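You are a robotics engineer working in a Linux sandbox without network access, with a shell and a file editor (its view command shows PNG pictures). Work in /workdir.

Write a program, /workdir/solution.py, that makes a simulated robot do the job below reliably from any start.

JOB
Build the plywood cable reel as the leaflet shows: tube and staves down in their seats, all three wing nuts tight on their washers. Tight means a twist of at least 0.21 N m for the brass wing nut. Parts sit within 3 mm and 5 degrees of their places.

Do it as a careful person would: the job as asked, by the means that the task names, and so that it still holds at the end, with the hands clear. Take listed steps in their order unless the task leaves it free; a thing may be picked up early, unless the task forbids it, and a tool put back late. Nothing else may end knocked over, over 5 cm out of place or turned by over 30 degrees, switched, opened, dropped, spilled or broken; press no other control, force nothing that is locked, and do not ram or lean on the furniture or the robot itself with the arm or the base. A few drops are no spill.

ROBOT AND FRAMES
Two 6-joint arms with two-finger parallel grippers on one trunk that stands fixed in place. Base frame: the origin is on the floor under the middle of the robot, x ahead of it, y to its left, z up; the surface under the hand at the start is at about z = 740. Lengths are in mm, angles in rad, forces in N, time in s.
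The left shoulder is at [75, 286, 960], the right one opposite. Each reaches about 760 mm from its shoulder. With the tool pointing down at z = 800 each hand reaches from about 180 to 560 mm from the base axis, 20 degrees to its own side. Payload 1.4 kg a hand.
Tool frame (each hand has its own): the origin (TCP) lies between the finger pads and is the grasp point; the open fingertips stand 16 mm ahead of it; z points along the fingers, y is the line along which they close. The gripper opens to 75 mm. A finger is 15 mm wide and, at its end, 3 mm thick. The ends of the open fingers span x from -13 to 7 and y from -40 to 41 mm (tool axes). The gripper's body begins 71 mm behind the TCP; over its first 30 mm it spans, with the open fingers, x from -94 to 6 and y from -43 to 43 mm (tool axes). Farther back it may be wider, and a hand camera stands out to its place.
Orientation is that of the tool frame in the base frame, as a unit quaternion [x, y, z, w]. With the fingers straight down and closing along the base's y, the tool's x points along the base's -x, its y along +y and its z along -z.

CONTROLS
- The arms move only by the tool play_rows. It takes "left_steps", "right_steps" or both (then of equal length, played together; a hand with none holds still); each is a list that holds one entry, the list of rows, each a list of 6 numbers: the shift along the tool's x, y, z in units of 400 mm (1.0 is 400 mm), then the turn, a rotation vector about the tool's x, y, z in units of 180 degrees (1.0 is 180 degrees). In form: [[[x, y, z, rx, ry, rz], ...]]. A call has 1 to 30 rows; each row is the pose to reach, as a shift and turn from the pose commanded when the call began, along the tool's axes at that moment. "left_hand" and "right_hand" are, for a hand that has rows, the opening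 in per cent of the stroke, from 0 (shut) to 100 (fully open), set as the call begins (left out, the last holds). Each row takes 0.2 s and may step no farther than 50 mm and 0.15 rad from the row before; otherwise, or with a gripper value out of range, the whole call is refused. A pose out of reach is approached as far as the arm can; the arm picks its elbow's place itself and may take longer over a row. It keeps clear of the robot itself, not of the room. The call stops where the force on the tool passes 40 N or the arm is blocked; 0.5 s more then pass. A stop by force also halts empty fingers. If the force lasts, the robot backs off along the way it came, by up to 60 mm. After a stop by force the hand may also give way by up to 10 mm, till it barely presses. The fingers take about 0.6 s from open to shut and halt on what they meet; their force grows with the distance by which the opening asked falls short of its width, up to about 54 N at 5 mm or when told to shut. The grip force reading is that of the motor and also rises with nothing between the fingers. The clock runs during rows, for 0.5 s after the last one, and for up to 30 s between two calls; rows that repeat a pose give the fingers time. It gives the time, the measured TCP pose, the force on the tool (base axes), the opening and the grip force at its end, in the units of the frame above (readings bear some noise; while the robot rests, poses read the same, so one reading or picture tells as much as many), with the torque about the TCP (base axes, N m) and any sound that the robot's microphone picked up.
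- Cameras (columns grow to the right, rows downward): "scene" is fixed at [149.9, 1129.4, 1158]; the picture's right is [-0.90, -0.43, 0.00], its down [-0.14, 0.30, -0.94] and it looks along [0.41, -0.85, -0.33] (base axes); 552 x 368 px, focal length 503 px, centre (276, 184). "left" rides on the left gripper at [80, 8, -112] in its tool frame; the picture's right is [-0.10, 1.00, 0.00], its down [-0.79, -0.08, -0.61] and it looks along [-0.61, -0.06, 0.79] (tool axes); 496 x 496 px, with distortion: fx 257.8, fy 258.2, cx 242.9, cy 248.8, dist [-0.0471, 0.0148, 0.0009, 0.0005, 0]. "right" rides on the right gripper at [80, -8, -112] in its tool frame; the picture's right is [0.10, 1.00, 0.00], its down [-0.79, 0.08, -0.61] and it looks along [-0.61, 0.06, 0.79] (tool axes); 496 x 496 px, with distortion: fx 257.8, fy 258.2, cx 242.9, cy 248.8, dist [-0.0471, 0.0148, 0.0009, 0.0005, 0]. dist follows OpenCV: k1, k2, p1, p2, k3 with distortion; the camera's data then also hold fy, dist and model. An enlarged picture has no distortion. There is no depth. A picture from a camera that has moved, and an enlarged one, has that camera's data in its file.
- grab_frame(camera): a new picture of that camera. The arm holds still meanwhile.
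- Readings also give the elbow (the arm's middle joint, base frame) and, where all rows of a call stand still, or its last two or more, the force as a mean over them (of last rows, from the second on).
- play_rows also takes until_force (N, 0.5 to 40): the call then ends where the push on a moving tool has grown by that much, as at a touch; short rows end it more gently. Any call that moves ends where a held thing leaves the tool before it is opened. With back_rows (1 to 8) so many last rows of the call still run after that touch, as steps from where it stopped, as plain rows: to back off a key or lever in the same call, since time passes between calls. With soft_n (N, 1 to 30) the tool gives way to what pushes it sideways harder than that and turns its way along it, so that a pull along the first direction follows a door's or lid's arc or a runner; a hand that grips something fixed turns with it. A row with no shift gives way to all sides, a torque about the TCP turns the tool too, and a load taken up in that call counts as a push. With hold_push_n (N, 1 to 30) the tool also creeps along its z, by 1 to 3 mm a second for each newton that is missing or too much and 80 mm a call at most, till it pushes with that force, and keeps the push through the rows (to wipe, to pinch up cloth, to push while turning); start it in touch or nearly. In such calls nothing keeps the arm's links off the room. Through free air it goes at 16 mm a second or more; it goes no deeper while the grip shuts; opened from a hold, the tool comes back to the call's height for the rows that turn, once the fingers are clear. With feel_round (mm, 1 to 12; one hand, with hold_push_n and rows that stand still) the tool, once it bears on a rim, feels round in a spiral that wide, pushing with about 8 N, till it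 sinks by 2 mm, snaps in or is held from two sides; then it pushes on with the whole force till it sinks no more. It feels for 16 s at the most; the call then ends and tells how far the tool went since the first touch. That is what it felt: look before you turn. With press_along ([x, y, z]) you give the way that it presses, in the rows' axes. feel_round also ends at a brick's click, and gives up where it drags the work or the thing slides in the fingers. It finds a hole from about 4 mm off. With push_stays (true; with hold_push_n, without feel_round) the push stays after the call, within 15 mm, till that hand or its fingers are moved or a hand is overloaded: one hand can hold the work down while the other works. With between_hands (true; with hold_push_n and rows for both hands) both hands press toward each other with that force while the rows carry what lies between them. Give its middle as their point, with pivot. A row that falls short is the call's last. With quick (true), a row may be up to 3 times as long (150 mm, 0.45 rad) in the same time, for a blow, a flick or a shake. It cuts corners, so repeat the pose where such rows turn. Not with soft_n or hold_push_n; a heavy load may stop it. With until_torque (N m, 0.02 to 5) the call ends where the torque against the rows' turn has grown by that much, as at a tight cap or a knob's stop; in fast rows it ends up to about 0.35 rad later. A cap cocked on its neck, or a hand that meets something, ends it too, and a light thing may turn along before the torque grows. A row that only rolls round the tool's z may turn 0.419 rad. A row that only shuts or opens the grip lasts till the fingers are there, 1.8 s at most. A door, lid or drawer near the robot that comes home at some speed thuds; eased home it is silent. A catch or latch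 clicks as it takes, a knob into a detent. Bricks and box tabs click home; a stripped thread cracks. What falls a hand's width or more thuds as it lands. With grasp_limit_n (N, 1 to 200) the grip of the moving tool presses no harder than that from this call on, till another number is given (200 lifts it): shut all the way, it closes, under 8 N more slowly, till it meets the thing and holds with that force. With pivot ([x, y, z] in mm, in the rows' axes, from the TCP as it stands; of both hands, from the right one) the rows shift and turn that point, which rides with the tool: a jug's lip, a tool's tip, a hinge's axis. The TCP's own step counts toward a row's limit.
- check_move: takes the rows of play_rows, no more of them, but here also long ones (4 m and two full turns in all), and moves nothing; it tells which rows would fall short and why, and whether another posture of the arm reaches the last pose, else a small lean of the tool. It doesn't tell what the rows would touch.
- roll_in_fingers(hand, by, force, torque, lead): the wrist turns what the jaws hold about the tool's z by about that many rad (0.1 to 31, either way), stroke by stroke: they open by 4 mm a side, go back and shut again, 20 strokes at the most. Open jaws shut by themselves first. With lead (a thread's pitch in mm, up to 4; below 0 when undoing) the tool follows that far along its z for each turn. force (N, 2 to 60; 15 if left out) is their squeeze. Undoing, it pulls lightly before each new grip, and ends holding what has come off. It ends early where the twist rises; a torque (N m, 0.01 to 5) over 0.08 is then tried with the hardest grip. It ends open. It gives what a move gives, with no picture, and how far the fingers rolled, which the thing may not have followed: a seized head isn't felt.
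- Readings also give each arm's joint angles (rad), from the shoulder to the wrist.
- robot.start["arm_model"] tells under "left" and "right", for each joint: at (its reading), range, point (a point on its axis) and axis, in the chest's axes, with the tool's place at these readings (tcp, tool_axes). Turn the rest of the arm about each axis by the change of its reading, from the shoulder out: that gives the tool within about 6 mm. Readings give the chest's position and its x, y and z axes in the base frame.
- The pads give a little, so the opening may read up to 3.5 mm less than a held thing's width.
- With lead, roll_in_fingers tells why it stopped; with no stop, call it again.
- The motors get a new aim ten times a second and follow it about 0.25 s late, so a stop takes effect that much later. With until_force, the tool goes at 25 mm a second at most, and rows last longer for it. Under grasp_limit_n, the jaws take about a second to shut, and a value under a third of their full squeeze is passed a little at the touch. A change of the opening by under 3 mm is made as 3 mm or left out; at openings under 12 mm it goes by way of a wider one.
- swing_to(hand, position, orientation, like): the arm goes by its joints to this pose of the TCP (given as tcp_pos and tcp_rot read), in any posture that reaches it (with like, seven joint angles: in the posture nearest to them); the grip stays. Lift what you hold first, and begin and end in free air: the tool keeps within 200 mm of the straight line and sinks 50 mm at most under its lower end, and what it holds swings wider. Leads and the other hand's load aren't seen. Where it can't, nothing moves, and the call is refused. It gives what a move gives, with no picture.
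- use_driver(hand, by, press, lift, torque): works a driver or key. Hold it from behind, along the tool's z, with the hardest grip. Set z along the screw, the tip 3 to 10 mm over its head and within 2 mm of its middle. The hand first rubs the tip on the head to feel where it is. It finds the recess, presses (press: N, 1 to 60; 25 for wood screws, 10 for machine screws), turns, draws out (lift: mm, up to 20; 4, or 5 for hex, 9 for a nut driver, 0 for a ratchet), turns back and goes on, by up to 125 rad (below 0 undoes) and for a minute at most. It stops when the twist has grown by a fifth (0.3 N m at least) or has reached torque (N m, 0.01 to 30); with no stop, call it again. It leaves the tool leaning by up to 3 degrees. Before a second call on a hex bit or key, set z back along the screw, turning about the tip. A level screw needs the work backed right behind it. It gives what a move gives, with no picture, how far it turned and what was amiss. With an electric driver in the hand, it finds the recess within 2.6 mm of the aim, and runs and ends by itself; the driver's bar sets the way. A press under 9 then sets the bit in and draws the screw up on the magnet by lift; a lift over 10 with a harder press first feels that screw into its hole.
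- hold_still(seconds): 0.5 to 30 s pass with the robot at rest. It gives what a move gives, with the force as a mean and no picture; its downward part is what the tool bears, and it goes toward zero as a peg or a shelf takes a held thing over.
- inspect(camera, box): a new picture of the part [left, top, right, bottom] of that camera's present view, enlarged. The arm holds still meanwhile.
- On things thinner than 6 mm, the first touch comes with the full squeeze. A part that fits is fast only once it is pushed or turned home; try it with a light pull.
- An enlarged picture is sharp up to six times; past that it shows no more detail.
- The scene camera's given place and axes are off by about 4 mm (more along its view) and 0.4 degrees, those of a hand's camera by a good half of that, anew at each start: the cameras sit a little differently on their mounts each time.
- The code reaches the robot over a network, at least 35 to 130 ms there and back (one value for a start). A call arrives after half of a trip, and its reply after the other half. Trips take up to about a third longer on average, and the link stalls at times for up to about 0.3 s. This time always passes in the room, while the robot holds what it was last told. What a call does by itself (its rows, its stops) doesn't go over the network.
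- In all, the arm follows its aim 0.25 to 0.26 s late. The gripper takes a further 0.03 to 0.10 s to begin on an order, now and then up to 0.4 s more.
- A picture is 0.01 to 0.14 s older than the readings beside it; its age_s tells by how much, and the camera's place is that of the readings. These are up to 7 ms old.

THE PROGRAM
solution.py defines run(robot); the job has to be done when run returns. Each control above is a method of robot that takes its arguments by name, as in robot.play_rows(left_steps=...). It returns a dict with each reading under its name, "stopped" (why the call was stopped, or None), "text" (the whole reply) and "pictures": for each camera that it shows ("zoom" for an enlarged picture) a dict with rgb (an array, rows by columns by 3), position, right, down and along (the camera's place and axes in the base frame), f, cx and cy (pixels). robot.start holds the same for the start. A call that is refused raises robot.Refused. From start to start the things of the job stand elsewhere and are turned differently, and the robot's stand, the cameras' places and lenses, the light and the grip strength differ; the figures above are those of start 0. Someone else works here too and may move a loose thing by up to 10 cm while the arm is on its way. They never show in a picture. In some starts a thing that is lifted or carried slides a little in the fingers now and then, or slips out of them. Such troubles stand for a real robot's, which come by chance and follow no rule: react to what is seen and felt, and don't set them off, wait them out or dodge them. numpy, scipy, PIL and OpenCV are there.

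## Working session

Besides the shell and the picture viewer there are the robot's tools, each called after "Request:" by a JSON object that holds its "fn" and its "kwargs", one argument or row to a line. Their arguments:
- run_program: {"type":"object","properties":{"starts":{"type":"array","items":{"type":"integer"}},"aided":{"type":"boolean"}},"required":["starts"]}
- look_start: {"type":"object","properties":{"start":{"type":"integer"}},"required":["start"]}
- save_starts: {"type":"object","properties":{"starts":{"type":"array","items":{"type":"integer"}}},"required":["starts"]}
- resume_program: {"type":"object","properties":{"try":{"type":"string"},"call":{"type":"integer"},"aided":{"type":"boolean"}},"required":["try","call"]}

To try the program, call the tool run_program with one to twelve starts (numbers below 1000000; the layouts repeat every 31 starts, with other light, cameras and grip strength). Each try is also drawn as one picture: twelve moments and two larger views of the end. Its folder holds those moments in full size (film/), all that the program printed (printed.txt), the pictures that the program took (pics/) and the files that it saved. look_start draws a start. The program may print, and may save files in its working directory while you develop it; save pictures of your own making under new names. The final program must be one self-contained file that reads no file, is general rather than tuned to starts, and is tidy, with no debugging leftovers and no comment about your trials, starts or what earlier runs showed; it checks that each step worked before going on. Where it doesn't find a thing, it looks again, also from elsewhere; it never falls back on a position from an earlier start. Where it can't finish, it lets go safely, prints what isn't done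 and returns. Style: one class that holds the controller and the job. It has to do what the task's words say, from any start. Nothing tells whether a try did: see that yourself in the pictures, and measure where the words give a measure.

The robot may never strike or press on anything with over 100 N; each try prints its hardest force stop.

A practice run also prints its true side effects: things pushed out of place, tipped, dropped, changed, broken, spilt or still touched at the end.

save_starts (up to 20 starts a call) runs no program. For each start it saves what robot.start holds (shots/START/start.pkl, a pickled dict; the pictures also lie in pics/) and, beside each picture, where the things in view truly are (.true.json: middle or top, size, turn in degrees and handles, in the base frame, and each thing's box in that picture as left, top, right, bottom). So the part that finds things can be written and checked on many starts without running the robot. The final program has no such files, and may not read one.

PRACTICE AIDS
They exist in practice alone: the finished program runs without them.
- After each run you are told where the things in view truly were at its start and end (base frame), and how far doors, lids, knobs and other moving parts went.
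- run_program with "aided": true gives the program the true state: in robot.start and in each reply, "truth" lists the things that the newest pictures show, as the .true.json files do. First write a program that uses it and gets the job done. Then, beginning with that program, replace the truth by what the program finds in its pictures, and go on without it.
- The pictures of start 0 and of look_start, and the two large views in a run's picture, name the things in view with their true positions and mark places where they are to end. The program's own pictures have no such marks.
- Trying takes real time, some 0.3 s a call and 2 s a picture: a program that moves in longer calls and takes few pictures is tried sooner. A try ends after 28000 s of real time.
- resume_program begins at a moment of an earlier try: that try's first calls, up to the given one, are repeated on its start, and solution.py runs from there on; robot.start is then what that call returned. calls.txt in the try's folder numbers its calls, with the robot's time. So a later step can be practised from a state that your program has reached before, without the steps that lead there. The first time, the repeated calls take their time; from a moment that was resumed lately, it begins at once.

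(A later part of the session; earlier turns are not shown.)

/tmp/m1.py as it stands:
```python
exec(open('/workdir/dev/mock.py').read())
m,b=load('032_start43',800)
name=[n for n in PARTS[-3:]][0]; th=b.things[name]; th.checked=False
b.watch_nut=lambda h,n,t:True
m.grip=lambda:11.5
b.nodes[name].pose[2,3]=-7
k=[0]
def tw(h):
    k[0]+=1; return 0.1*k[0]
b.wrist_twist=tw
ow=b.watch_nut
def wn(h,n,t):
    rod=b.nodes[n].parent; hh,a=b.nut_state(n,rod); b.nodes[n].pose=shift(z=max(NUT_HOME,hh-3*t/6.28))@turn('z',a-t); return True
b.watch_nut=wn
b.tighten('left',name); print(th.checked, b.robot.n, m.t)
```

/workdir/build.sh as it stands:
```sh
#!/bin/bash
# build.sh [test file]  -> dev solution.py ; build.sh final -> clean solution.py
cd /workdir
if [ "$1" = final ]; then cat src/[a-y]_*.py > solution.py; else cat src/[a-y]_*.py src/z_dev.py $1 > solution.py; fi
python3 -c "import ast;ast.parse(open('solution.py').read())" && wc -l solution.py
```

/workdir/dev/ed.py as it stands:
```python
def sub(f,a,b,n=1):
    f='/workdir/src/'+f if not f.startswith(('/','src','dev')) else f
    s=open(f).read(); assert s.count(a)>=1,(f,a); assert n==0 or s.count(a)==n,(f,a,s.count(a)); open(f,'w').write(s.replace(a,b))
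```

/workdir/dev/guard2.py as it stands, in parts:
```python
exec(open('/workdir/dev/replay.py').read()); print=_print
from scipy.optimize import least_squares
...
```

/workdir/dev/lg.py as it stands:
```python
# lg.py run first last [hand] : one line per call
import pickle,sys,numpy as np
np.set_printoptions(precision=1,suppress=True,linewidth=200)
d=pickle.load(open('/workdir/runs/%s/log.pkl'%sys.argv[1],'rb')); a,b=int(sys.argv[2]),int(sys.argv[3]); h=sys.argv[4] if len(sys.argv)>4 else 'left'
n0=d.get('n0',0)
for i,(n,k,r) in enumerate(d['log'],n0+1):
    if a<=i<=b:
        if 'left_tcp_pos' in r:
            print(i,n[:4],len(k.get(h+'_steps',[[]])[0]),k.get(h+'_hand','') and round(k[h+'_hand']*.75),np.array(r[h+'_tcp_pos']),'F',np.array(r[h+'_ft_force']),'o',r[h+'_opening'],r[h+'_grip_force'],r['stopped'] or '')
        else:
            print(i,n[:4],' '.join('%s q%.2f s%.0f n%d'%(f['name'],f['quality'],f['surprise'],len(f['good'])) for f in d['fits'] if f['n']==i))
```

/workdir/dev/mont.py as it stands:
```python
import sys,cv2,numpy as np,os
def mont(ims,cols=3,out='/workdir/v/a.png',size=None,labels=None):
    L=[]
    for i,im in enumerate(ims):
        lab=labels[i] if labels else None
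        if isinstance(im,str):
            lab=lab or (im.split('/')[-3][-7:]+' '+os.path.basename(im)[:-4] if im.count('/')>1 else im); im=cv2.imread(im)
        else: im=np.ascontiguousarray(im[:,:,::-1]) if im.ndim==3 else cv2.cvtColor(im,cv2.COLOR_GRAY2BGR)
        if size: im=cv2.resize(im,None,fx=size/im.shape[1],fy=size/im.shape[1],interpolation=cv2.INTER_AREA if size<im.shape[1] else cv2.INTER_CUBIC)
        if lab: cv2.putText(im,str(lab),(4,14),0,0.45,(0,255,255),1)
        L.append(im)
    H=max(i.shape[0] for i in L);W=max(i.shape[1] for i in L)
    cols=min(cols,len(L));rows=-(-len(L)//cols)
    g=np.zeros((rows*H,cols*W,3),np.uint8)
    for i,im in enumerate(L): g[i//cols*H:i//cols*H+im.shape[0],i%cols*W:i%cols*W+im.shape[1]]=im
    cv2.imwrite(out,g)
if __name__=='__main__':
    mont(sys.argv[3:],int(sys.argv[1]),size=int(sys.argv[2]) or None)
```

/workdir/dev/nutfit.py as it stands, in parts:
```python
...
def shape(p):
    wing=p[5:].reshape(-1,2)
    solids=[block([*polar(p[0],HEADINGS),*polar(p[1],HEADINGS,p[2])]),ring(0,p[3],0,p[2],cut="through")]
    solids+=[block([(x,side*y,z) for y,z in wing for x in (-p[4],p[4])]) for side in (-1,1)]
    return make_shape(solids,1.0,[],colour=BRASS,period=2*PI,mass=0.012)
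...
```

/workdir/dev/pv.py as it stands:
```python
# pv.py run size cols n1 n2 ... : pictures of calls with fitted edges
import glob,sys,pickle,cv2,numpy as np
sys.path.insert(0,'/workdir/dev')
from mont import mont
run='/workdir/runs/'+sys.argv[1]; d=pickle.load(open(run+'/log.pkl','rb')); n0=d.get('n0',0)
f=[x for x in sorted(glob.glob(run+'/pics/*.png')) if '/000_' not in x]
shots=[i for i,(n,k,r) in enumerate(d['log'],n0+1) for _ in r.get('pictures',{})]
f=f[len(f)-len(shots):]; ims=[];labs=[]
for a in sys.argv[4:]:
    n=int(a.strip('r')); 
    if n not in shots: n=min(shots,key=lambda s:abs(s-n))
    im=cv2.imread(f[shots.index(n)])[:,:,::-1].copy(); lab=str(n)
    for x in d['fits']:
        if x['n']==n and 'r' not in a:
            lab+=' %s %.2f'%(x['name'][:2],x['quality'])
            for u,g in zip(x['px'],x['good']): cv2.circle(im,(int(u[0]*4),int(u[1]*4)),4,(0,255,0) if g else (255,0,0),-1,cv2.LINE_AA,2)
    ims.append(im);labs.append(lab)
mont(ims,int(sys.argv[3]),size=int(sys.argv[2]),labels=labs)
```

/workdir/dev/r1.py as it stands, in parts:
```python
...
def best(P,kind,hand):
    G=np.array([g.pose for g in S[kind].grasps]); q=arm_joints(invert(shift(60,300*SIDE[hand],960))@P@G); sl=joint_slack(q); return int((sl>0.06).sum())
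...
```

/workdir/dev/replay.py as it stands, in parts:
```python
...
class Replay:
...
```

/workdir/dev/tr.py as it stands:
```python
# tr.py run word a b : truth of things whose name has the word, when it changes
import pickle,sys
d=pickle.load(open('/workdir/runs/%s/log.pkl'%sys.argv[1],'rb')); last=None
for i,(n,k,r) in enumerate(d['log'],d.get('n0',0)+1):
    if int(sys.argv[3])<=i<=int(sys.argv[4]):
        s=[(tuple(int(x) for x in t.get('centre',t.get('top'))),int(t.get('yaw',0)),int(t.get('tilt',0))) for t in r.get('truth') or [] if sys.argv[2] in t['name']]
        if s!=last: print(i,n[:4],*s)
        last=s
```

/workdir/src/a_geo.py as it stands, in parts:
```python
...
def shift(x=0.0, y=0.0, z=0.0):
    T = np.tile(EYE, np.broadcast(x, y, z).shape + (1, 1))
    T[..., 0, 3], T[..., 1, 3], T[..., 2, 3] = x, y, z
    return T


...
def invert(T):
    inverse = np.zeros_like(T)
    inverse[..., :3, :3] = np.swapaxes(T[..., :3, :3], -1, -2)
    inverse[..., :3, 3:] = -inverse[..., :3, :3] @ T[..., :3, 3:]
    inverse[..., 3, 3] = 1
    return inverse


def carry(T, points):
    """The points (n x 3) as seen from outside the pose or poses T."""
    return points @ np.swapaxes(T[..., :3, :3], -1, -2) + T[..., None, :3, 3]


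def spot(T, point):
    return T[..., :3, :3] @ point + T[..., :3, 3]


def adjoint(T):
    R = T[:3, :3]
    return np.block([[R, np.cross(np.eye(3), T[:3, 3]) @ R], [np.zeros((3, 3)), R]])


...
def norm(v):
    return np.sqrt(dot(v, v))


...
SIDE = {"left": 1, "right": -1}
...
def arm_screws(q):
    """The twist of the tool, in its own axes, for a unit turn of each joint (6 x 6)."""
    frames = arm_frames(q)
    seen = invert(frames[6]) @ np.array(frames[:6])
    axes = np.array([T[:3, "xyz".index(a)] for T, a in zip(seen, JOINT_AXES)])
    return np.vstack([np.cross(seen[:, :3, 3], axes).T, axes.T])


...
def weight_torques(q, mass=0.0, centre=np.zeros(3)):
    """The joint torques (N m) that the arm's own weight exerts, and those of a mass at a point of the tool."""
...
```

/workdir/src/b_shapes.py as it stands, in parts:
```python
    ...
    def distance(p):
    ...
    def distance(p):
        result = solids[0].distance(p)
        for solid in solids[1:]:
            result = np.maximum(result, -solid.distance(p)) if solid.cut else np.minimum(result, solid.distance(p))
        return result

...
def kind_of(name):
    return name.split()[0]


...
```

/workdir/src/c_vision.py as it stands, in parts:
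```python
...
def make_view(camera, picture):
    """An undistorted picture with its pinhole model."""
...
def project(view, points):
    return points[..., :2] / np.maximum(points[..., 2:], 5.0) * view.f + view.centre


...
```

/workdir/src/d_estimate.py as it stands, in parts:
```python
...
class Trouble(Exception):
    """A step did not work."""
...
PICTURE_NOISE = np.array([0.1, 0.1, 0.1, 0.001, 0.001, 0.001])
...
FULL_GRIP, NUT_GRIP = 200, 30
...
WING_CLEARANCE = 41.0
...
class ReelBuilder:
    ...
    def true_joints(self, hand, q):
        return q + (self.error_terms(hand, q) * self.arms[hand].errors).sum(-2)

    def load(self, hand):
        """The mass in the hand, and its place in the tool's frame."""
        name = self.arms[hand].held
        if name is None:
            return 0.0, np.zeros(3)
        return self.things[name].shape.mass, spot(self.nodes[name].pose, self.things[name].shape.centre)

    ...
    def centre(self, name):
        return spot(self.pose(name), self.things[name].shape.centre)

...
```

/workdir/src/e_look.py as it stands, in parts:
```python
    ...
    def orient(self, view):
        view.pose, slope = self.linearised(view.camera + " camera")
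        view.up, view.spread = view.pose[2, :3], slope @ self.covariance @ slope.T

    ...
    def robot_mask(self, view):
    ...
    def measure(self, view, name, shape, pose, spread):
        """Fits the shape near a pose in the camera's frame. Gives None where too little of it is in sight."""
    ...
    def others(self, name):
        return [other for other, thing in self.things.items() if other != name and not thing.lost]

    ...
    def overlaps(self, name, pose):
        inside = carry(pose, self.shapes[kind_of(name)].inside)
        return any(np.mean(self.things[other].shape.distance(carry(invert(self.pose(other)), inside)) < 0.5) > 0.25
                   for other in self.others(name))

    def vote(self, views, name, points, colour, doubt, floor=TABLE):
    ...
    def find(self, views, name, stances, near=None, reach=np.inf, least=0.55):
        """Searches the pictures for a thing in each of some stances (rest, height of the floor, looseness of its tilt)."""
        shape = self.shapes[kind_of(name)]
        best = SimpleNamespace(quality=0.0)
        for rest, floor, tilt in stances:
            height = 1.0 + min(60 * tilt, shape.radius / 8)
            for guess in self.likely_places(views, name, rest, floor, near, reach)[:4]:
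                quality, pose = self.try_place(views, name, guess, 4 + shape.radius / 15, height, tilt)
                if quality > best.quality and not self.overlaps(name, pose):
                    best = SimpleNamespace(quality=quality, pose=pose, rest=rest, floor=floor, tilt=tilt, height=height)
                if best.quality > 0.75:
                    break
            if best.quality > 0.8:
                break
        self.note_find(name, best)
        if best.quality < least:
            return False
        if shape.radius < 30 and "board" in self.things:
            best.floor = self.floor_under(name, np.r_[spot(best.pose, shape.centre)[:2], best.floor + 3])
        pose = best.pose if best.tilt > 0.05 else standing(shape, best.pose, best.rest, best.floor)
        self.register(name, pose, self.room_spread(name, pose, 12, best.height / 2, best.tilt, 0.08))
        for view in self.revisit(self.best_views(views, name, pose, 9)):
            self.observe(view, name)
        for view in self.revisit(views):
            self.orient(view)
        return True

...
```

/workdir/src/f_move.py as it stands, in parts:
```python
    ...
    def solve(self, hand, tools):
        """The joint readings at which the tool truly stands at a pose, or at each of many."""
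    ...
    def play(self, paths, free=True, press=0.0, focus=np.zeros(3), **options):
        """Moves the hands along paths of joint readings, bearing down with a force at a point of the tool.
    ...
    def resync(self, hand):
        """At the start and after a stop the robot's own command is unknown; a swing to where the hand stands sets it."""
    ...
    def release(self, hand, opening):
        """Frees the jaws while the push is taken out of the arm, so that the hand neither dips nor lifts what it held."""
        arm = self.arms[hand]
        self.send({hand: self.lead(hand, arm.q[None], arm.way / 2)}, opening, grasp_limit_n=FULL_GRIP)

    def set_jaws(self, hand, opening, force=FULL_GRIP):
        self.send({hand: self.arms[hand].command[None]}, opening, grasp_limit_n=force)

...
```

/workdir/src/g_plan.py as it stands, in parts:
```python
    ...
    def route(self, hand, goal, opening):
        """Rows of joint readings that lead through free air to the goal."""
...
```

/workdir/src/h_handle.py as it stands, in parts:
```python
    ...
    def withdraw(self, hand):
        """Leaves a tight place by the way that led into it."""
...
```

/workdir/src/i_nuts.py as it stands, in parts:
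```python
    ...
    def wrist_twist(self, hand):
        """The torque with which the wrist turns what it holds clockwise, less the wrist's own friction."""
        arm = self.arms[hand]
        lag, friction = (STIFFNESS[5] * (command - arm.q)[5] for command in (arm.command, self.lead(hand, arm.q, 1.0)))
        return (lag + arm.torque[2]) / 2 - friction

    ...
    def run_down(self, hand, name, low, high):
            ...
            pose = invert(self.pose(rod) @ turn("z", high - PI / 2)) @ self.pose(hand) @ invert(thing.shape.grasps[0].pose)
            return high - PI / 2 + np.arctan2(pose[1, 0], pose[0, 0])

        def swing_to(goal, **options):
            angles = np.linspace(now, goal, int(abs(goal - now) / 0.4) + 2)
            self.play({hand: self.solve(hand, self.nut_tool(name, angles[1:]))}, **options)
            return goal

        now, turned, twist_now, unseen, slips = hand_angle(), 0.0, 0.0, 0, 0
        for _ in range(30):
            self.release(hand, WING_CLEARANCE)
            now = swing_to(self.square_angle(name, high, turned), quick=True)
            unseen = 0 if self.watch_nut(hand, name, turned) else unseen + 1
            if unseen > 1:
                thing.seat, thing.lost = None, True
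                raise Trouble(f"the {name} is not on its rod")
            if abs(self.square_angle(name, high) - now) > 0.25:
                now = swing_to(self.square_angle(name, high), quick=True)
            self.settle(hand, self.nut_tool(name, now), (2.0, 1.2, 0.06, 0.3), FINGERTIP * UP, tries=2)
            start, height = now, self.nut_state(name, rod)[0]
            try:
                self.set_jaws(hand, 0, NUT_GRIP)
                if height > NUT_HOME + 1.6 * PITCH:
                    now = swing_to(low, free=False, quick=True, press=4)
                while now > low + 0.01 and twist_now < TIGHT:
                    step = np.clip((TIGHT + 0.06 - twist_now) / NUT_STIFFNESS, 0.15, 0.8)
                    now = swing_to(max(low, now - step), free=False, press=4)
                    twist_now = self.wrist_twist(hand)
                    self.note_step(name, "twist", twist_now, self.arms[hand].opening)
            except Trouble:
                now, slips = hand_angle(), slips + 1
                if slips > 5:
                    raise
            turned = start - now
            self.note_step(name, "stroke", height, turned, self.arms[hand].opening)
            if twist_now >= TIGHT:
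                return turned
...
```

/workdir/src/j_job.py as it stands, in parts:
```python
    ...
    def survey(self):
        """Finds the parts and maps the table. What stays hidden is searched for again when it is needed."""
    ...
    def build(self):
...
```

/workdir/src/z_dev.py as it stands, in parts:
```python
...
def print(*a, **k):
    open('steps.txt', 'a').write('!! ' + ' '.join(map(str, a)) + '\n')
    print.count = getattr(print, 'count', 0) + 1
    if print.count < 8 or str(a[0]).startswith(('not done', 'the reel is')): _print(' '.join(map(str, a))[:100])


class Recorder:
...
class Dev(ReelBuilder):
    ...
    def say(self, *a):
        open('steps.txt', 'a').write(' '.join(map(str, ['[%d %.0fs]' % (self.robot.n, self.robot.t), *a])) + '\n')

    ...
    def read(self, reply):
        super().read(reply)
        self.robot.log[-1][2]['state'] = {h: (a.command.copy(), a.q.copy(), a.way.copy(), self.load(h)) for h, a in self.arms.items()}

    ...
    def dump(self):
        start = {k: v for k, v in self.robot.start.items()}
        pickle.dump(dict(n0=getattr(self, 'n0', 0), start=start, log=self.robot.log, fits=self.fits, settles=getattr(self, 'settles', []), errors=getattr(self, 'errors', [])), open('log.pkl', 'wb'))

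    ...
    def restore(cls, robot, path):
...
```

```bash
cd /workdir; cat dev/replay.py | sed -n 9,40p; cat > /tmp/q2.py <<'EOF'
import pickle,numpy as np
np.set_printoptions(precision=3,suppress=True,linewidth=200)
d=pickle.load(open('/workdir/runs/034_start14/log.pkl','rb'))
for n in (108,109,110,111,118,119,120):
    name,k,r=d['log'][n-1]
    print(n,name,r.get('t'),k.get('box'),r.get('left_joint angles'),r.get('left_tcp_pos'))
    for c,p in r['pictures'].items(): print('    ',{a:(np.round(b,3) if a!='model' else b) for a,b in p.items() if a in('position','along','right','age_s','f','cx','cy')})
for f in d['fits']:
    if f['n'] in (110,111,120) and f['name'] in('reel','flange'): print(f['n'],f['joints']['left'],f['load']['left'],f['cam'][:3,3],f['cam'][:3,2])
EOF
python3 /tmp/q2.py;  python3 dev/pv.py 034_start14 500 3 110r 120r 120
```

```text
class Replay:
    class Refused(Exception): pass
    def __init__(self,run):
        d=pickle.load(open(run+'/log.pkl','rb')); self.start=d['start']; self.log=d['log']; self.i=0
        self.pics=[f for f in sorted(glob.glob(run+'/pics/*.png')) if not os.path.basename(f).startswith('000')]; self.k=0
    def __getattr__(self,name):
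        def call(**k):
            n,a,r=self.log[self.i]; self.i+=1
            assert n==name,(n,name,self.i)
            r=dict(r); r['pictures']={c:dict(p) for c,p in r.get('pictures',{}).items()}
            for p in r['pictures'].values():
                p['rgb']=cv2.imread(self.pics[self.k])[:,:,::-1].copy(); self.k+=1
            return r
        return call
NAMES={'bottom flange with tie rods':'reel','arbor tube':'tube','drum stave':'stave','top flange':'top','hub plate':'hub','wide washer':'washer','brass wing nut':'nut','hardware board':'board'}
def truth(start):
    out={}
    for f in glob.glob(f'/workdir/shots/{start%31}/pics/*.true.json'):
        for t in json.load(open(f))['things']: out[(t['name'],tuple(t['centre']))]=t
    return list(out.values())
def run_truth(b):
    out={}
    for r in [b.robot.start]+[e[2] for e in b.robot.log]:
        for t in r.get('truth',[]): out[(t['name'],tuple(t['centre']))]=t
    return list(out.values())
def bbox_centre(b,name):
    sh=b.things[name].shape; return spot(b.pose(name),(sh.low+sh.high)/2+[0,0,11*(name=='reel')])
def compare(b,tr):
    out=[]; off=bbox_centre(b,'reel')-[x for x in tr if NAMES.get(x['name'])=='reel'][0]['centre']
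    for name,t in b.things.items():
        c=bbox_centre(b,name)-off*(name!='reel'); cand=[x for x in tr if NAMES.get(x['name'])==t.kind]
        if not cand: out.append(f'{name}: ? {c.round()}'); continue
108 play_rows 170.3 None [0.044, 0.611, 0.0, 1.318, 0.85, 1.11, -1.105] [546.8, 240.1, 915.4]
109 inspect None [64, 37, 353, 327] None None
     {'position': array([500.2, 358.6, 967.9]), 'right': array([0.942, 0.282, 0.182]), 'along': array([ 0.33 , -0.879, -0.344]), 'f': np.float64(426.4), 'cx': np.float64(307.9), 'cy': np.float64(363.9), 'age_s': np.float64(0.047)}
110 inspect None [0, 0, 310, 310] None None
     {'position': array([499.9, 358.6, 967.4]), 'right': array([0.942, 0.282, 0.181]), 'along': array([ 0.33 , -0.879, -0.344]), 'f': np.float64(396.9), 'cx': np.float64(389.1), 'cy': np.float64(398.6), 'age_s': np.float64(0.027)}
111 grab_frame None None None None
     {'position': array([500.1, 358.4, 967.4]), 'right': array([0.942, 0.282, 0.182]), 'along': array([ 0.33 , -0.879, -0.344]), 'f': np.float64(257.8), 'cx': np.float64(242.9), 'cy': np.float64(248.8), 'age_s': np.float64(0.026)}
118 play_rows 192.1 None [0.056, 0.635, 0.0, 1.3, 0.853, 1.114, -1.1] [548.5, 234.1, 908.7]
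119 inspect None [64, 37, 353, 327] None None
     {'position': array([503. , 352.7, 961.4]), 'right': array([0.947, 0.274, 0.168]), 'along': array([ 0.318, -0.881, -0.351]), 'f': np.float64(426.4), 'cx': np.float64(307.9), 'cy': np.float64(363.9), 'age_s': np.float64(0.019)}
120 inspect None [0, 0, 315, 315] None None
     {'position': array([502.1, 353. , 960.1]), 'right': array([0.948, 0.274, 0.164]), 'along': array([ 0.316, -0.881, -0.352]), 'f': np.float64(390.5), 'cx': np.float64(382.9), 'cy': np.float64(392.2), 'age_s': np.float64(0.022)}
110 (array([-0.044,  0.607, -0.245,  0.844, -0.462,  1.103]), array([ 0.607, -1.   ,  1.   , -1.   , -1.   , -0.128])) (0.1, array([-12.481, -26.704,  65.41 ])) [500.437 361.081 960.194] [ 0.288 -0.88  -0.378]
111 (array([-0.045,  0.607, -0.246,  0.843, -0.462,  1.103]), array([ 0.607, -1.   ,  1.   , -1.   , -1.   , -0.128])) (0.1, array([-12.457, -26.717,  65.396])) [500.635 360.86  960.217] [ 0.288 -0.88  -0.378]
120 (array([-0.057,  0.632, -0.258,  0.848, -0.459,  1.099]), array([-1.   , -1.   ,  1.   , -1.   , -1.   , -0.045])) (0.1, array([-12.437, -26.71 ,  65.377])) [502.468 357.211 953.428] [ 0.277 -0.88  -0.386]
```

View /workdir/v/a.png

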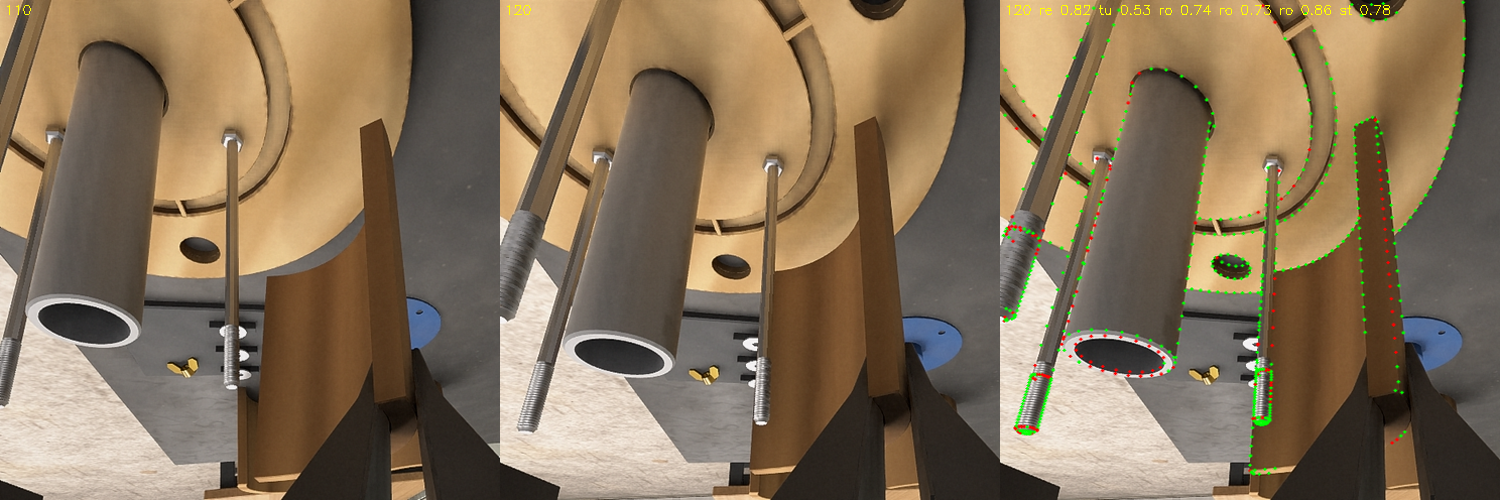

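```bash
cd /workdir; cat > /tmp/q3.py <<'EOF'
exec(open('/workdir/dev/replay.py').read()); print=_print
class R: n=0;t=0
run='/workdir/runs/034_start14'
d=pickle.load(open(run+'/log.pkl','rb'))
f=[x for x in sorted(glob.glob(run+'/pics/*.png')) if '/000_' not in x]
shots=[i for i,(n,k,r) in enumerate(d['log'],1) for _ in r.get('pictures',{})]; f=f[len(f)-len(shots):]
b=Dev.restore(R(),run+'/snap_0133.pkl'); b.things['stave 0'].lost=True
for n in (110,120):
    fit=[x for x in d['fits'] if x['n']==n and x['name']=='reel'][0]
    p=dict(d['log'][n-1][2]['pictures']['zoom']); p['rgb']=cv2.imread(f[shots.index(n)])[:,:,::-1].copy()
    v=make_view('left',p)
    for h,(q,w) in fit['joints'].items(): b.arms[h].q,b.arms[h].way=q,w
    b.arms['left'].opening=10
    b.orient(v); v.hidden=b.robot_mask(v); v.white=b.whites['left']
    pose=invert(v.pose)@b.pose('reel'); best=None
    J=adjoint(invert(b.pose('reel'))@b.pose('left'))@arm_screws(b.true_joints('left',b.arms['left'].q))
    for it in range(12):
        m=b.measure(v,'reel',b.shapes['reel'],pose,J@J.T*0.03**2+np.diag(PICTURE_NOISE**2))
        if m and (best is None or m.quality>best.quality): best=m
    print(n,best.quality,(-np.linalg.solve(J,best.twist)*1000).round(), 'torque',sum(weight_torques(b.arms['left'].q,*fit['load']['left'])).round(3))
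EOF
python3 /tmp/q3.py; python3 dev/lg.py 034_start14 99 108 | cut -c1-200
```

```text
110 0.7235023041474654 [  4.  -2. -43.  -4.   1.   4.] torque [ 0.   10.47  5.75  0.61  0.24  0.01]
120 0.8173913043478261 [ 1. -1.  3. -1.  1.  1.] torque [ 0.   10.61  5.71  0.58  0.24  0.01]
99 insp reel q0.80 s5 n194 rod 0 q0.72 s0 n47 rod 1 q0.84 s0 n31 tube q0.83 s0 n90
100 play 13 30 [ 400.  -167.4  933.1] F [-7.9 10.8 -3.4] o 29.6 0.0 
101 insp stave 0 q0.95 s1 n166
102 play 10  [ 404.4 -179.4  875.3] F [1.7 0.4 2.7] o 29.6 0.1 
103 play 3  [ 403.9 -180.4  877.6] F [ 2.8 -3.7 -0.3] o 29.6 0.0 
104 insp stave 0 q0.95 s0 n150
105 play 1 0.0 [ 404.1 -180.3  877.6] F [ 0.7 -0.6 -0.3] o 9.9 57.9 
106 play 10  [ 399.2 -168.8  930.8] F [ 0.6 -1.3 -3.9] o 9.9 58.0 
107 insp stave 0 q0.96 s16 n121
108 play 20  [546.8 240.1 915.4] F [9.6 0.3 1.3] o 9.9 57.3 
```

```bash
cd /workdir; cat dev/moved.py; python3 dev/tr.py 034_start5 nut 1 620 | cut -c1-170 | awk 'NR<4 || NR>0 && /^(5[7-9]|6[01])/' | head -12; python3 dev/pv.py 034_start5 420 3 576 578 580
```

```text
# list jumps of things that lie far from both hands
import pickle,sys,numpy as np
for run in sys.argv[1:]:
    d=pickle.load(open('/workdir/runs/%s/log.pkl'%run,'rb')); seen=[]; out=[]; last=d['start']
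    for i,(n,k,r) in enumerate(d['log'],d.get('n0',0)+1):
        if 'left_tcp_pos' in r: last=r
        if not r.get('pictures'): continue
        for t in r.get('truth') or []:
            c=np.array(t.get('centre',t.get('top',[0,0,0])),float)
            if not any(a==t['name'] and np.linalg.norm(c-b)<8 for a,b in seen):
                seen.append((t['name'],c)); far=min(np.linalg.norm(c-last[h+'_tcp_pos']) for h in ('left','right'))
                if i>19 and far>45 and c[2]<830: out.append('%d %s %s d%.0f'%(i,t['name'],c.astype(int).tolist(),far))
    print(run,' | '.join(out))
1 swin ((296, -185, 745), 68, 113) ((320, -227, 745), 176, 113) ((550, -132, 745), -138, 113)
4 grab ((320, -227, 745), 176, 113) ((550, -132, 745), -138, 113)
5 grab ((296, -185, 745), 68, 113) ((320, -227, 745), 176, 113) ((550, -132, 745), -138, 113)
570 play ((296, -185, 745), 68, 113) ((402, 221, 897), -143, 0) ((470, 268, 897), -136, 0)
586 grab ((402, 221, 897), -143, 0) ((470, 268, 897), -136, 0)
587 grab ((296, -185, 745), 68, 113) ((402, 221, 897), -143, 0) ((470, 268, 897), -136, 0)
592 grab ((402, 221, 897), -143, 0) ((470, 268, 897), -136, 0)
602 grab ((296, -185, 745), 68, 113) ((402, 221, 897), -143, 0) ((470, 268, 897), -136, 0)
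611 play ((296, -184, 795), 68, 113) ((402, 221, 897), -143, 0) ((470, 268, 897), -136, 0)
613 play ((470, 89, 930), -175, 18) ((402, 221, 897), -143, 0) ((470, 268, 897), -136, 0)
615 play ((464, 129, 901), -174, 18) ((402, 221, 897), -143, 0) ((470, 268, 897), -136, 0)
616 play ((463, 129, 895), -174, 18) ((402, 221, 897), -143, 0) ((470, 268, 897), -136, 0)
```

View /workdir/v/a.png

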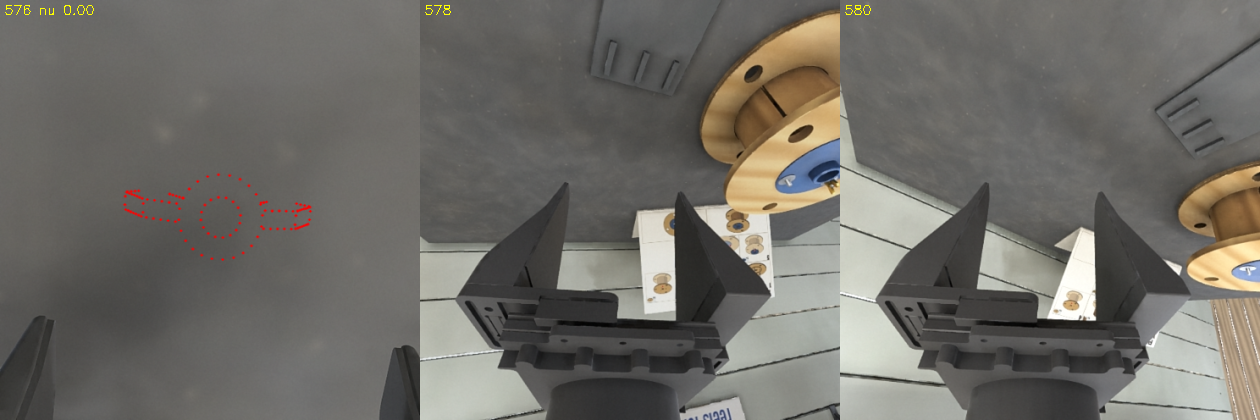

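```bash
cd /workdir; cat > /tmp/q4.py <<'EOF'
exec(open('/workdir/dev/replay.py').read()); print=_print
os.makedirs('/tmp/mock',exist_ok=True); os.chdir('/tmp/mock')
class D(Dev):
    def try_place(self,views,name,pose,*a):
        q,p=super().try_place(views,name,pose,*a)
        if 'nut' in name: print(name,spot(pose,self.shapes['nut'].centre).round(),'->',spot(p,self.shapes['nut'].centre).round(),round(q,2),'tilt',np.degrees(np.arccos(p[2,2])).round())
        return q,p
    def survey_pictures(self):
        self.views=super().survey_pictures(); return self.views
    def snapshot(self,*a): pass
b=D(Recorder(Replay('/workdir/runs/034_start5')))
for h in SIDE: b.resync(h)
b.survey()
print({n:b.centre(n).round().tolist() for n in b.things if 'nut' in n or 'stave' in n})
ims=[]
for target in ([296,-185,745],[550,-132,745],b.centre('nut 1')):
    row=[]
    for v in b.views:
        u=project(v,spot(invert(v.pose),np.array(target,float))).astype(int)
        if (u>5).all() and (u<v.size-5).all() and not v.hidden[u[1],u[0]]:
            im=np.pad(v.rgb if hasattr(v,'rgb') else v.smooth,((30,30),(30,30),(0,0)))[u[1]:u[1]+60,u[0]:u[0]+60]; row.append(np.clip(im*(255 if im.max()<=1.5 else 1),0,255).astype(np.uint8))
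    ims+= (row+[np.zeros((60,60,3),np.uint8)]*10)[:10]
os.chdir('/workdir'); mont(ims,10,size=140)
EOF
python3 /tmp/q4.py | cut -c1-200 | head -60
```

```text
nut 0 [ 318. -224.  748.] -> [ 322. -227.  746.] 0.86 tilt 112.0
nut 1 [ 554. -128.  748.] -> [ 552. -132.  746.] 0.76 tilt 117.0
nut 1 [ 554. -128.  749.] -> [ 542. -132.  750.] 0.43 tilt 6.0
nut 1 [ 550. -120.  753.] -> [ 548. -128.  752.] 0.79 tilt 159.0
nut 1 [ 546. -120.  756.] -> [ 544. -124.  755.] 0.78 tilt 114.0
nut 1 [ 546. -120.  757.] -> [ 547. -120.  757.] 0.43 tilt 3.0
nut 1 [ 542. -116.  761.] -> [ 541. -121.  760.] 0.8 tilt 163.0
nut 2 [ 290. -176.  748.] -> [ 294. -182.  748.] 0.53 tilt 112.0
nut 2 [ 290. -180.  749.] -> [ 287. -179.  747.] 0.39 tilt 4.0
nut 2 [ 542. -620.  749.] -> [ 547. -622.  745.] 0.14 tilt 4.0
nut 2 [ 498. -604.  749.] -> [ 491. -594.  747.] 0.11 tilt 2.0
nut 2 [ 542. -592.  749.] -> [ 545. -595.  749.] 0.13 tilt 2.0
nut 2 [ 290. -176.  753.] -> [ 292. -182.  749.] 0.36 tilt 162.0
nut 2 [ 538. -616.  753.] -> [ 539. -613.  753.] 0.17 tilt 160.0
nut 2 [ 290. -176.  756.] -> [ 293. -181.  752.] 0.53 tilt 112.0
nut 2 [ 534. -620.  756.] -> [ 541. -617.  756.] 0.18 tilt 114.0
nut 2 [ 290. -176.  757.] -> [ 285. -177.  756.] 0.38 tilt 3.0
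nut 2 [ 534. -620.  757.] -> [ 536. -625.  759.] 0.15 tilt 1.0
nut 2 [ 534. -524.  757.] -> [ 537. -539.  761.] 0.11 tilt 2.0
nut 2 [ 290. -180.  761.] -> [ 290. -186.  760.] 0.26 tilt 164.0
nut 2 [ 286. -148.  761.] -> [ 284. -172.  763.] 0.25 tilt 164.0
nut 2 [ 534. -612.  761.] -> [ 539. -604.  753.] 0.18 tilt 160.0
nut 2 [ 490. -620.  761.] -> [ 492. -619.  759.] 0.17 tilt 162.0
nut 2 [ 290. -176.  749.] -> [ 294. -182.  746.] 0.53 tilt 112.0
{'stave 0': [403.0, -203.0, 804.0], 'stave 1': [493.0, -174.0, 803.0], 'stave 2': [618.0, -230.0, 803.0], 'nut 0': [322.0, -227.0, 747.0], 'nut 1': [549.0, -128.0, 751.0], 'nut 2': [450.0, -0.0, 747.0
```

View /workdir/v/a.png

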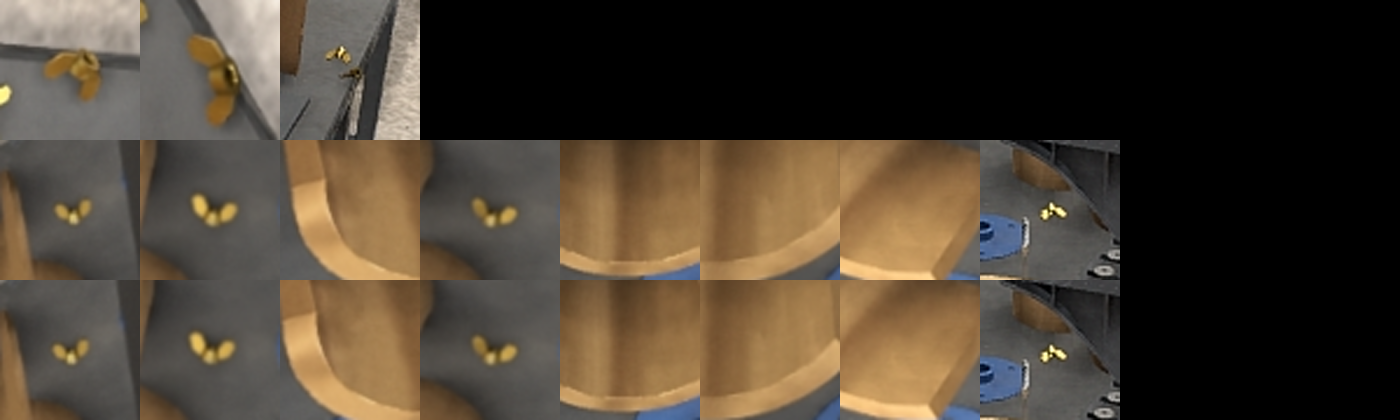

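```bash
cd /workdir; grep -n -i -B2 -A3 "STOP" runs/032_start52/steps.txt | head -12 | cut -c1-200; n=$(grep -m1 -o "STOP [0-9]*" runs/032_start52/steps.txt | cut -d' ' -f2); python3 dev/lg.py 032_start52 $((n-4)) $((n+1)) | cut -c1-160; python3 dev/moved.py 034_start5 034_start14 034_start26 034_start27 | cut -c1-500; grep -n "def \|^class" src/c_vision.py
```

```text
23-[126 176s] plan stave 2 r70/13 l140/2
24-[135 192s] plan stave 2 r154/15 l140/4
25:!!    STOP 136 stopped in row 7 (right hand): the held thing left the tool; the commanded pose is now the measured one
26:!! the move was cut short: stopped in row 7 (right hand): the held thing left the tool; the commanded pose is now the measured one
27-[137 196s] RECOVER
28-[141 200s] plan stave 2 l147/20 l12/2
29-[141 200s] plan stave 2 l152/17 l12/2
--
141-[714 1128s] AFTER nut 0 [-11.66  -2.3 ]
142-[714 1128s] AGAIN nut 1 [-11.08  -2.09]
143:!!    STOP 723 stopped in row 4 (left hand): the held thing left the tool; the commanded pose is now the measured one
144:!! the move was cut short: stopped in row 4 (left hand): the held thing left the tool; the commanded pose is now the measured one
132 insp stave 2 q0.98 s3 n60
133 play 0  [ 267.4  440.9 1001.4] F [ 2.1 -0.9 -3.1] o 29.9 0.1 
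134 play 0  [ 267.5  441.  1001.7] F [ 1.2 -0.7 -2.9] o 29.9 0.1 
135 insp stave 2 q0.96 s3 n53
136 play 0  [ 267.6  441.  1001.7] F [ 0.2 -0.4  0.2] o 29.9 0.1 stopped in row 7 (right hand): the held thing left the tool; the commanded pose is now the meas
137 swin 0  [ 267.7  441.1 1001.7] F [ 0.8 -1.3  0.2] o 29.9 0.1 
034_start5 32 bottom flange with tie rods [449, 225, 820] d76 | 44 arbor tube [453, 222, 827] d52 | 56 arbor tube [449, 224, 814] d99 | 70 drum stave [477, 275, 825] d72 | 81 drum stave [472, 274, 809] d116 | 98 drum stave [405, -184, 803] d120 | 109 drum stave [481, 177, 818] d78 | 129 drum stave [480, 180, 809] d123 | 144 drum stave [396, 221, 823] d65 | 164 drum stave [395, 220, 809] d111
034_start14 38 brass wing nut [407, 478, 745] d363 | 46 bottom flange with tie rods [466, 203, 820] d102 | 55 bottom flange with tie rods [455, 221, 820] d79 | 71 arbor tube [534, 412, 808] d108 | 84 arbor tube [455, 221, 827] d55 | 98 arbor tube [455, 221, 814] d106 | 122 drum stave [505, 200, 820] d77 | 132 drum stave [506, 202, 809] d124 | 146 drum stave [416, 186, 821] d69 | 158 drum stave [413, 187, 809] d119 | 177 drum stave [461, -195, 803] d136 | 188 drum stave [446, 277, 821] d74 | 204 
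034_start26 34 arbor tube [394, 219, 826] d45 | 47 arbor tube [390, 219, 814] d92 | 63 drum stave [303, 427, 803] d113 | 73 drum stave [368, 266, 820] d74 | 107 drum stave [366, 267, 809] d112 | 120 drum stave [449, 215, 821] d67 | 129 drum stave [444, 215, 809] d112 | 149 drum stave [322, -196, 803] d118 | 159 drum stave [363, 174, 822] d70 | 170 drum stave [360, 173, 809] d114 | 563 brass wing nut [474, -154, 745] d60
034_start27 32 bottom flange with tie rods [420, 253, 820] d64 | 45 arbor tube [420, 252, 826] d49 | 54 arbor tube [419, 253, 814] d95 | 68 drum stave [475, 249, 821] d54 | 82 drum stave [473, 248, 809] d103 | 101 drum stave [420, -256, 803] d119 | 111 drum stave [391, 208, 822] d68 | 117 drum stave [388, 208, 809] d116 | 137 drum stave [408, -262, 803] d123 | 148 drum stave [397, 302, 822] d64 | 165 drum stave [396, 301, 809] d109 | 232 wide washer [453, 61, 757] d93 | 232 wide washer [450, 17,
3:def make_view(camera, picture):
13:def stated_pose(picture):
19:def project(view, points):
23:def pixel_at(view, pixels):
30:def colour_maps(view):
36:        def ramp(x, none, full):
48:def chamfer_maps(view):
64:def facing(edges, eyes):
71:def distinct(view, edges, pose):
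80:def sliver(view, fit):
86:def unblocked(starts, eye, shape):
99:def match(view, shape, edges, poses, tolerance):
117:def colour_share(view, shape, pose, edges):
128:def anneal(score, shape, spread, finest, rng, count=400):
149:def edge_offsets(view, shape, edges, pose, reach):
180:def fit_edges(view, shape, edges, pose, spread, start, reach):
```

```bash
cd /workdir; cat > /tmp/e4.py <<'EOF'
exec(open('/workdir/dev/ed.py').read())
sub('i_nuts.py','''                self.set_jaws(hand, 0, NUT_GRIP)
                if height''','''                self.set_jaws(hand, 0, NUT_GRIP)
                check_grip()
                if height''')
sub('i_nuts.py','''                    twist_now = self.wrist_twist(hand)
''','''                    check_grip()
                    twist_now = self.wrist_twist(hand)
''')
sub('i_nuts.py','''        now, turned, twist_now, unseen, slips''','''        def check_grip():
            if self.arms[hand].opening < 8.5:
                raise Trouble(f"the fingers slip off the {name}")

        now, turned, twist_now, unseen, slips''')
sub('e_look.py','''        inside = carry(pose, self.shapes[kind_of(name)].inside)
        return any(np.mean(self.things[other].shape.distance(carry(invert(self.pose(other)), inside)) < 0.5) > 0.25
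                   for other in self.others(name))
''','''        """Whether a thing at a pose would lie inside another, or be the same as one of its kind."""
        inside = carry(pose, self.shapes[kind_of(name)].inside)
        return any(np.mean(self.things[other].shape.distance(carry(invert(self.pose(other)), inside)) < 0.5) > 0.25
                   or kind_of(other) == kind_of(name) and norm(self.centre(other) - inside.mean(0)) < 13
                   for other in self.others(name))
''')
sub('e_look.py','if quality > best.quality and not self.overlaps','if quality > best.quality + 0.04 and not self.overlaps')
EOF
python3 /tmp/e4.py; cat > dev/t_drop.py <<'EOF'
class Dropper(Dev):
    def move(self, hand, goal, opening=None):
        arm = self.arms[hand]; name = arm.held
        if name and self.todo.get(kind_of(name)) and self.carrying:
            share = self.todo[kind_of(name)].pop(0)
            if share is not None:
                rows = self.route(hand, goal, arm.opening)
                self.play({hand: rows[:int(share * len(rows)) + 1]})
                self.say('DROP', name, self.centre(name).round())
                grasp = self.things[name].grasp
                self.set_jaws(hand, grasp.opening); self.set_jaws(hand, grasp.shut)
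                raise Trouble('test drop')
        super().move(hand, goal, opening)

    def park(self, hand):
        self.carrying = False
        super().park(hand)
        self.carrying = True

    def tighten(self, hand, name):
        if self.quick:
            self.release(hand, WING_CLEARANCE); self.arms[hand].way_out = [shift(z=h) @ self.pose(hand) for h in (25, 50)]; self.withdraw(hand)
            self.things[name].checked = True
        else:
            super().tighten(hand, name)

    def note_find(self, name, best):
        super().note_find(name, best)
        if self.robot.n > 25: self.say('find', name, round(best.quality, 2), *([spot(best.pose, self.shapes[kind_of(name)].centre).round(), round(np.degrees(np.arccos(best.pose[2, 2])))] if best.quality else []))


def run(robot):
    b = Dropper(Recorder(robot)); b.carrying = False; b.quick = True
    key = round(robot.start['left_tcp_pos'][0] * 10) % 4
    reel = [t for t in robot.start['truth'] if 'bottom' in t['name']][0]['centre']
    b.todo = PLANS[int(np.argmin([np.hypot(reel[0] - x, reel[1] - y) for x, y in REELS]))]
    try:
        b.build()
    except Exception:
        traceback.print_exc(limit=-4)
    finally:
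        b.dump()
EOF
python3 - <<'EOF'
import json,glob
for s in (3,8,24,11):
    t=[t for f in glob.glob(f'/workdir/shots/{s}/pics/*.true.json') for t in json.load(open(f))['things'] if 'bottom' in t['name']][0]; print(s,t['centre'])
EOF
```

```text
3 [487.0, 263.0, 820.0]
8 [476.0, 170.0, 820.0]
24 [537.0, 257.0, 820.0]
11 [498.0, 285.0, 820.0]
```

```bash
cd /workdir; cat >> dev/t_drop.py <<'EOF'


REELS = [(487, 263), (476, 170), (537, 257), (498, 285)]
PLANS = [dict(tube=[0.5], washer=[0.4, None, 1.0], nut=[None, 0.5, None, None, 0.9]),
         dict(hub=[0.3], washer=[0.7, None, 0.1], nut=[0.8, None, 1.0]),
         dict(top=[0.3], washer=[0.55], nut=[0.3]),
         dict(tube=[0.2], stave=[None, 0.9], hub=[0.8], washer=[0.85])]
EOF
./build.sh dev/t_drop.py; python3 /tmp/m1.py | tail -2
```

```text
2590 solution.py
    nut 0 stroke -9.51 2.57 11.5
True 824 32.8
```

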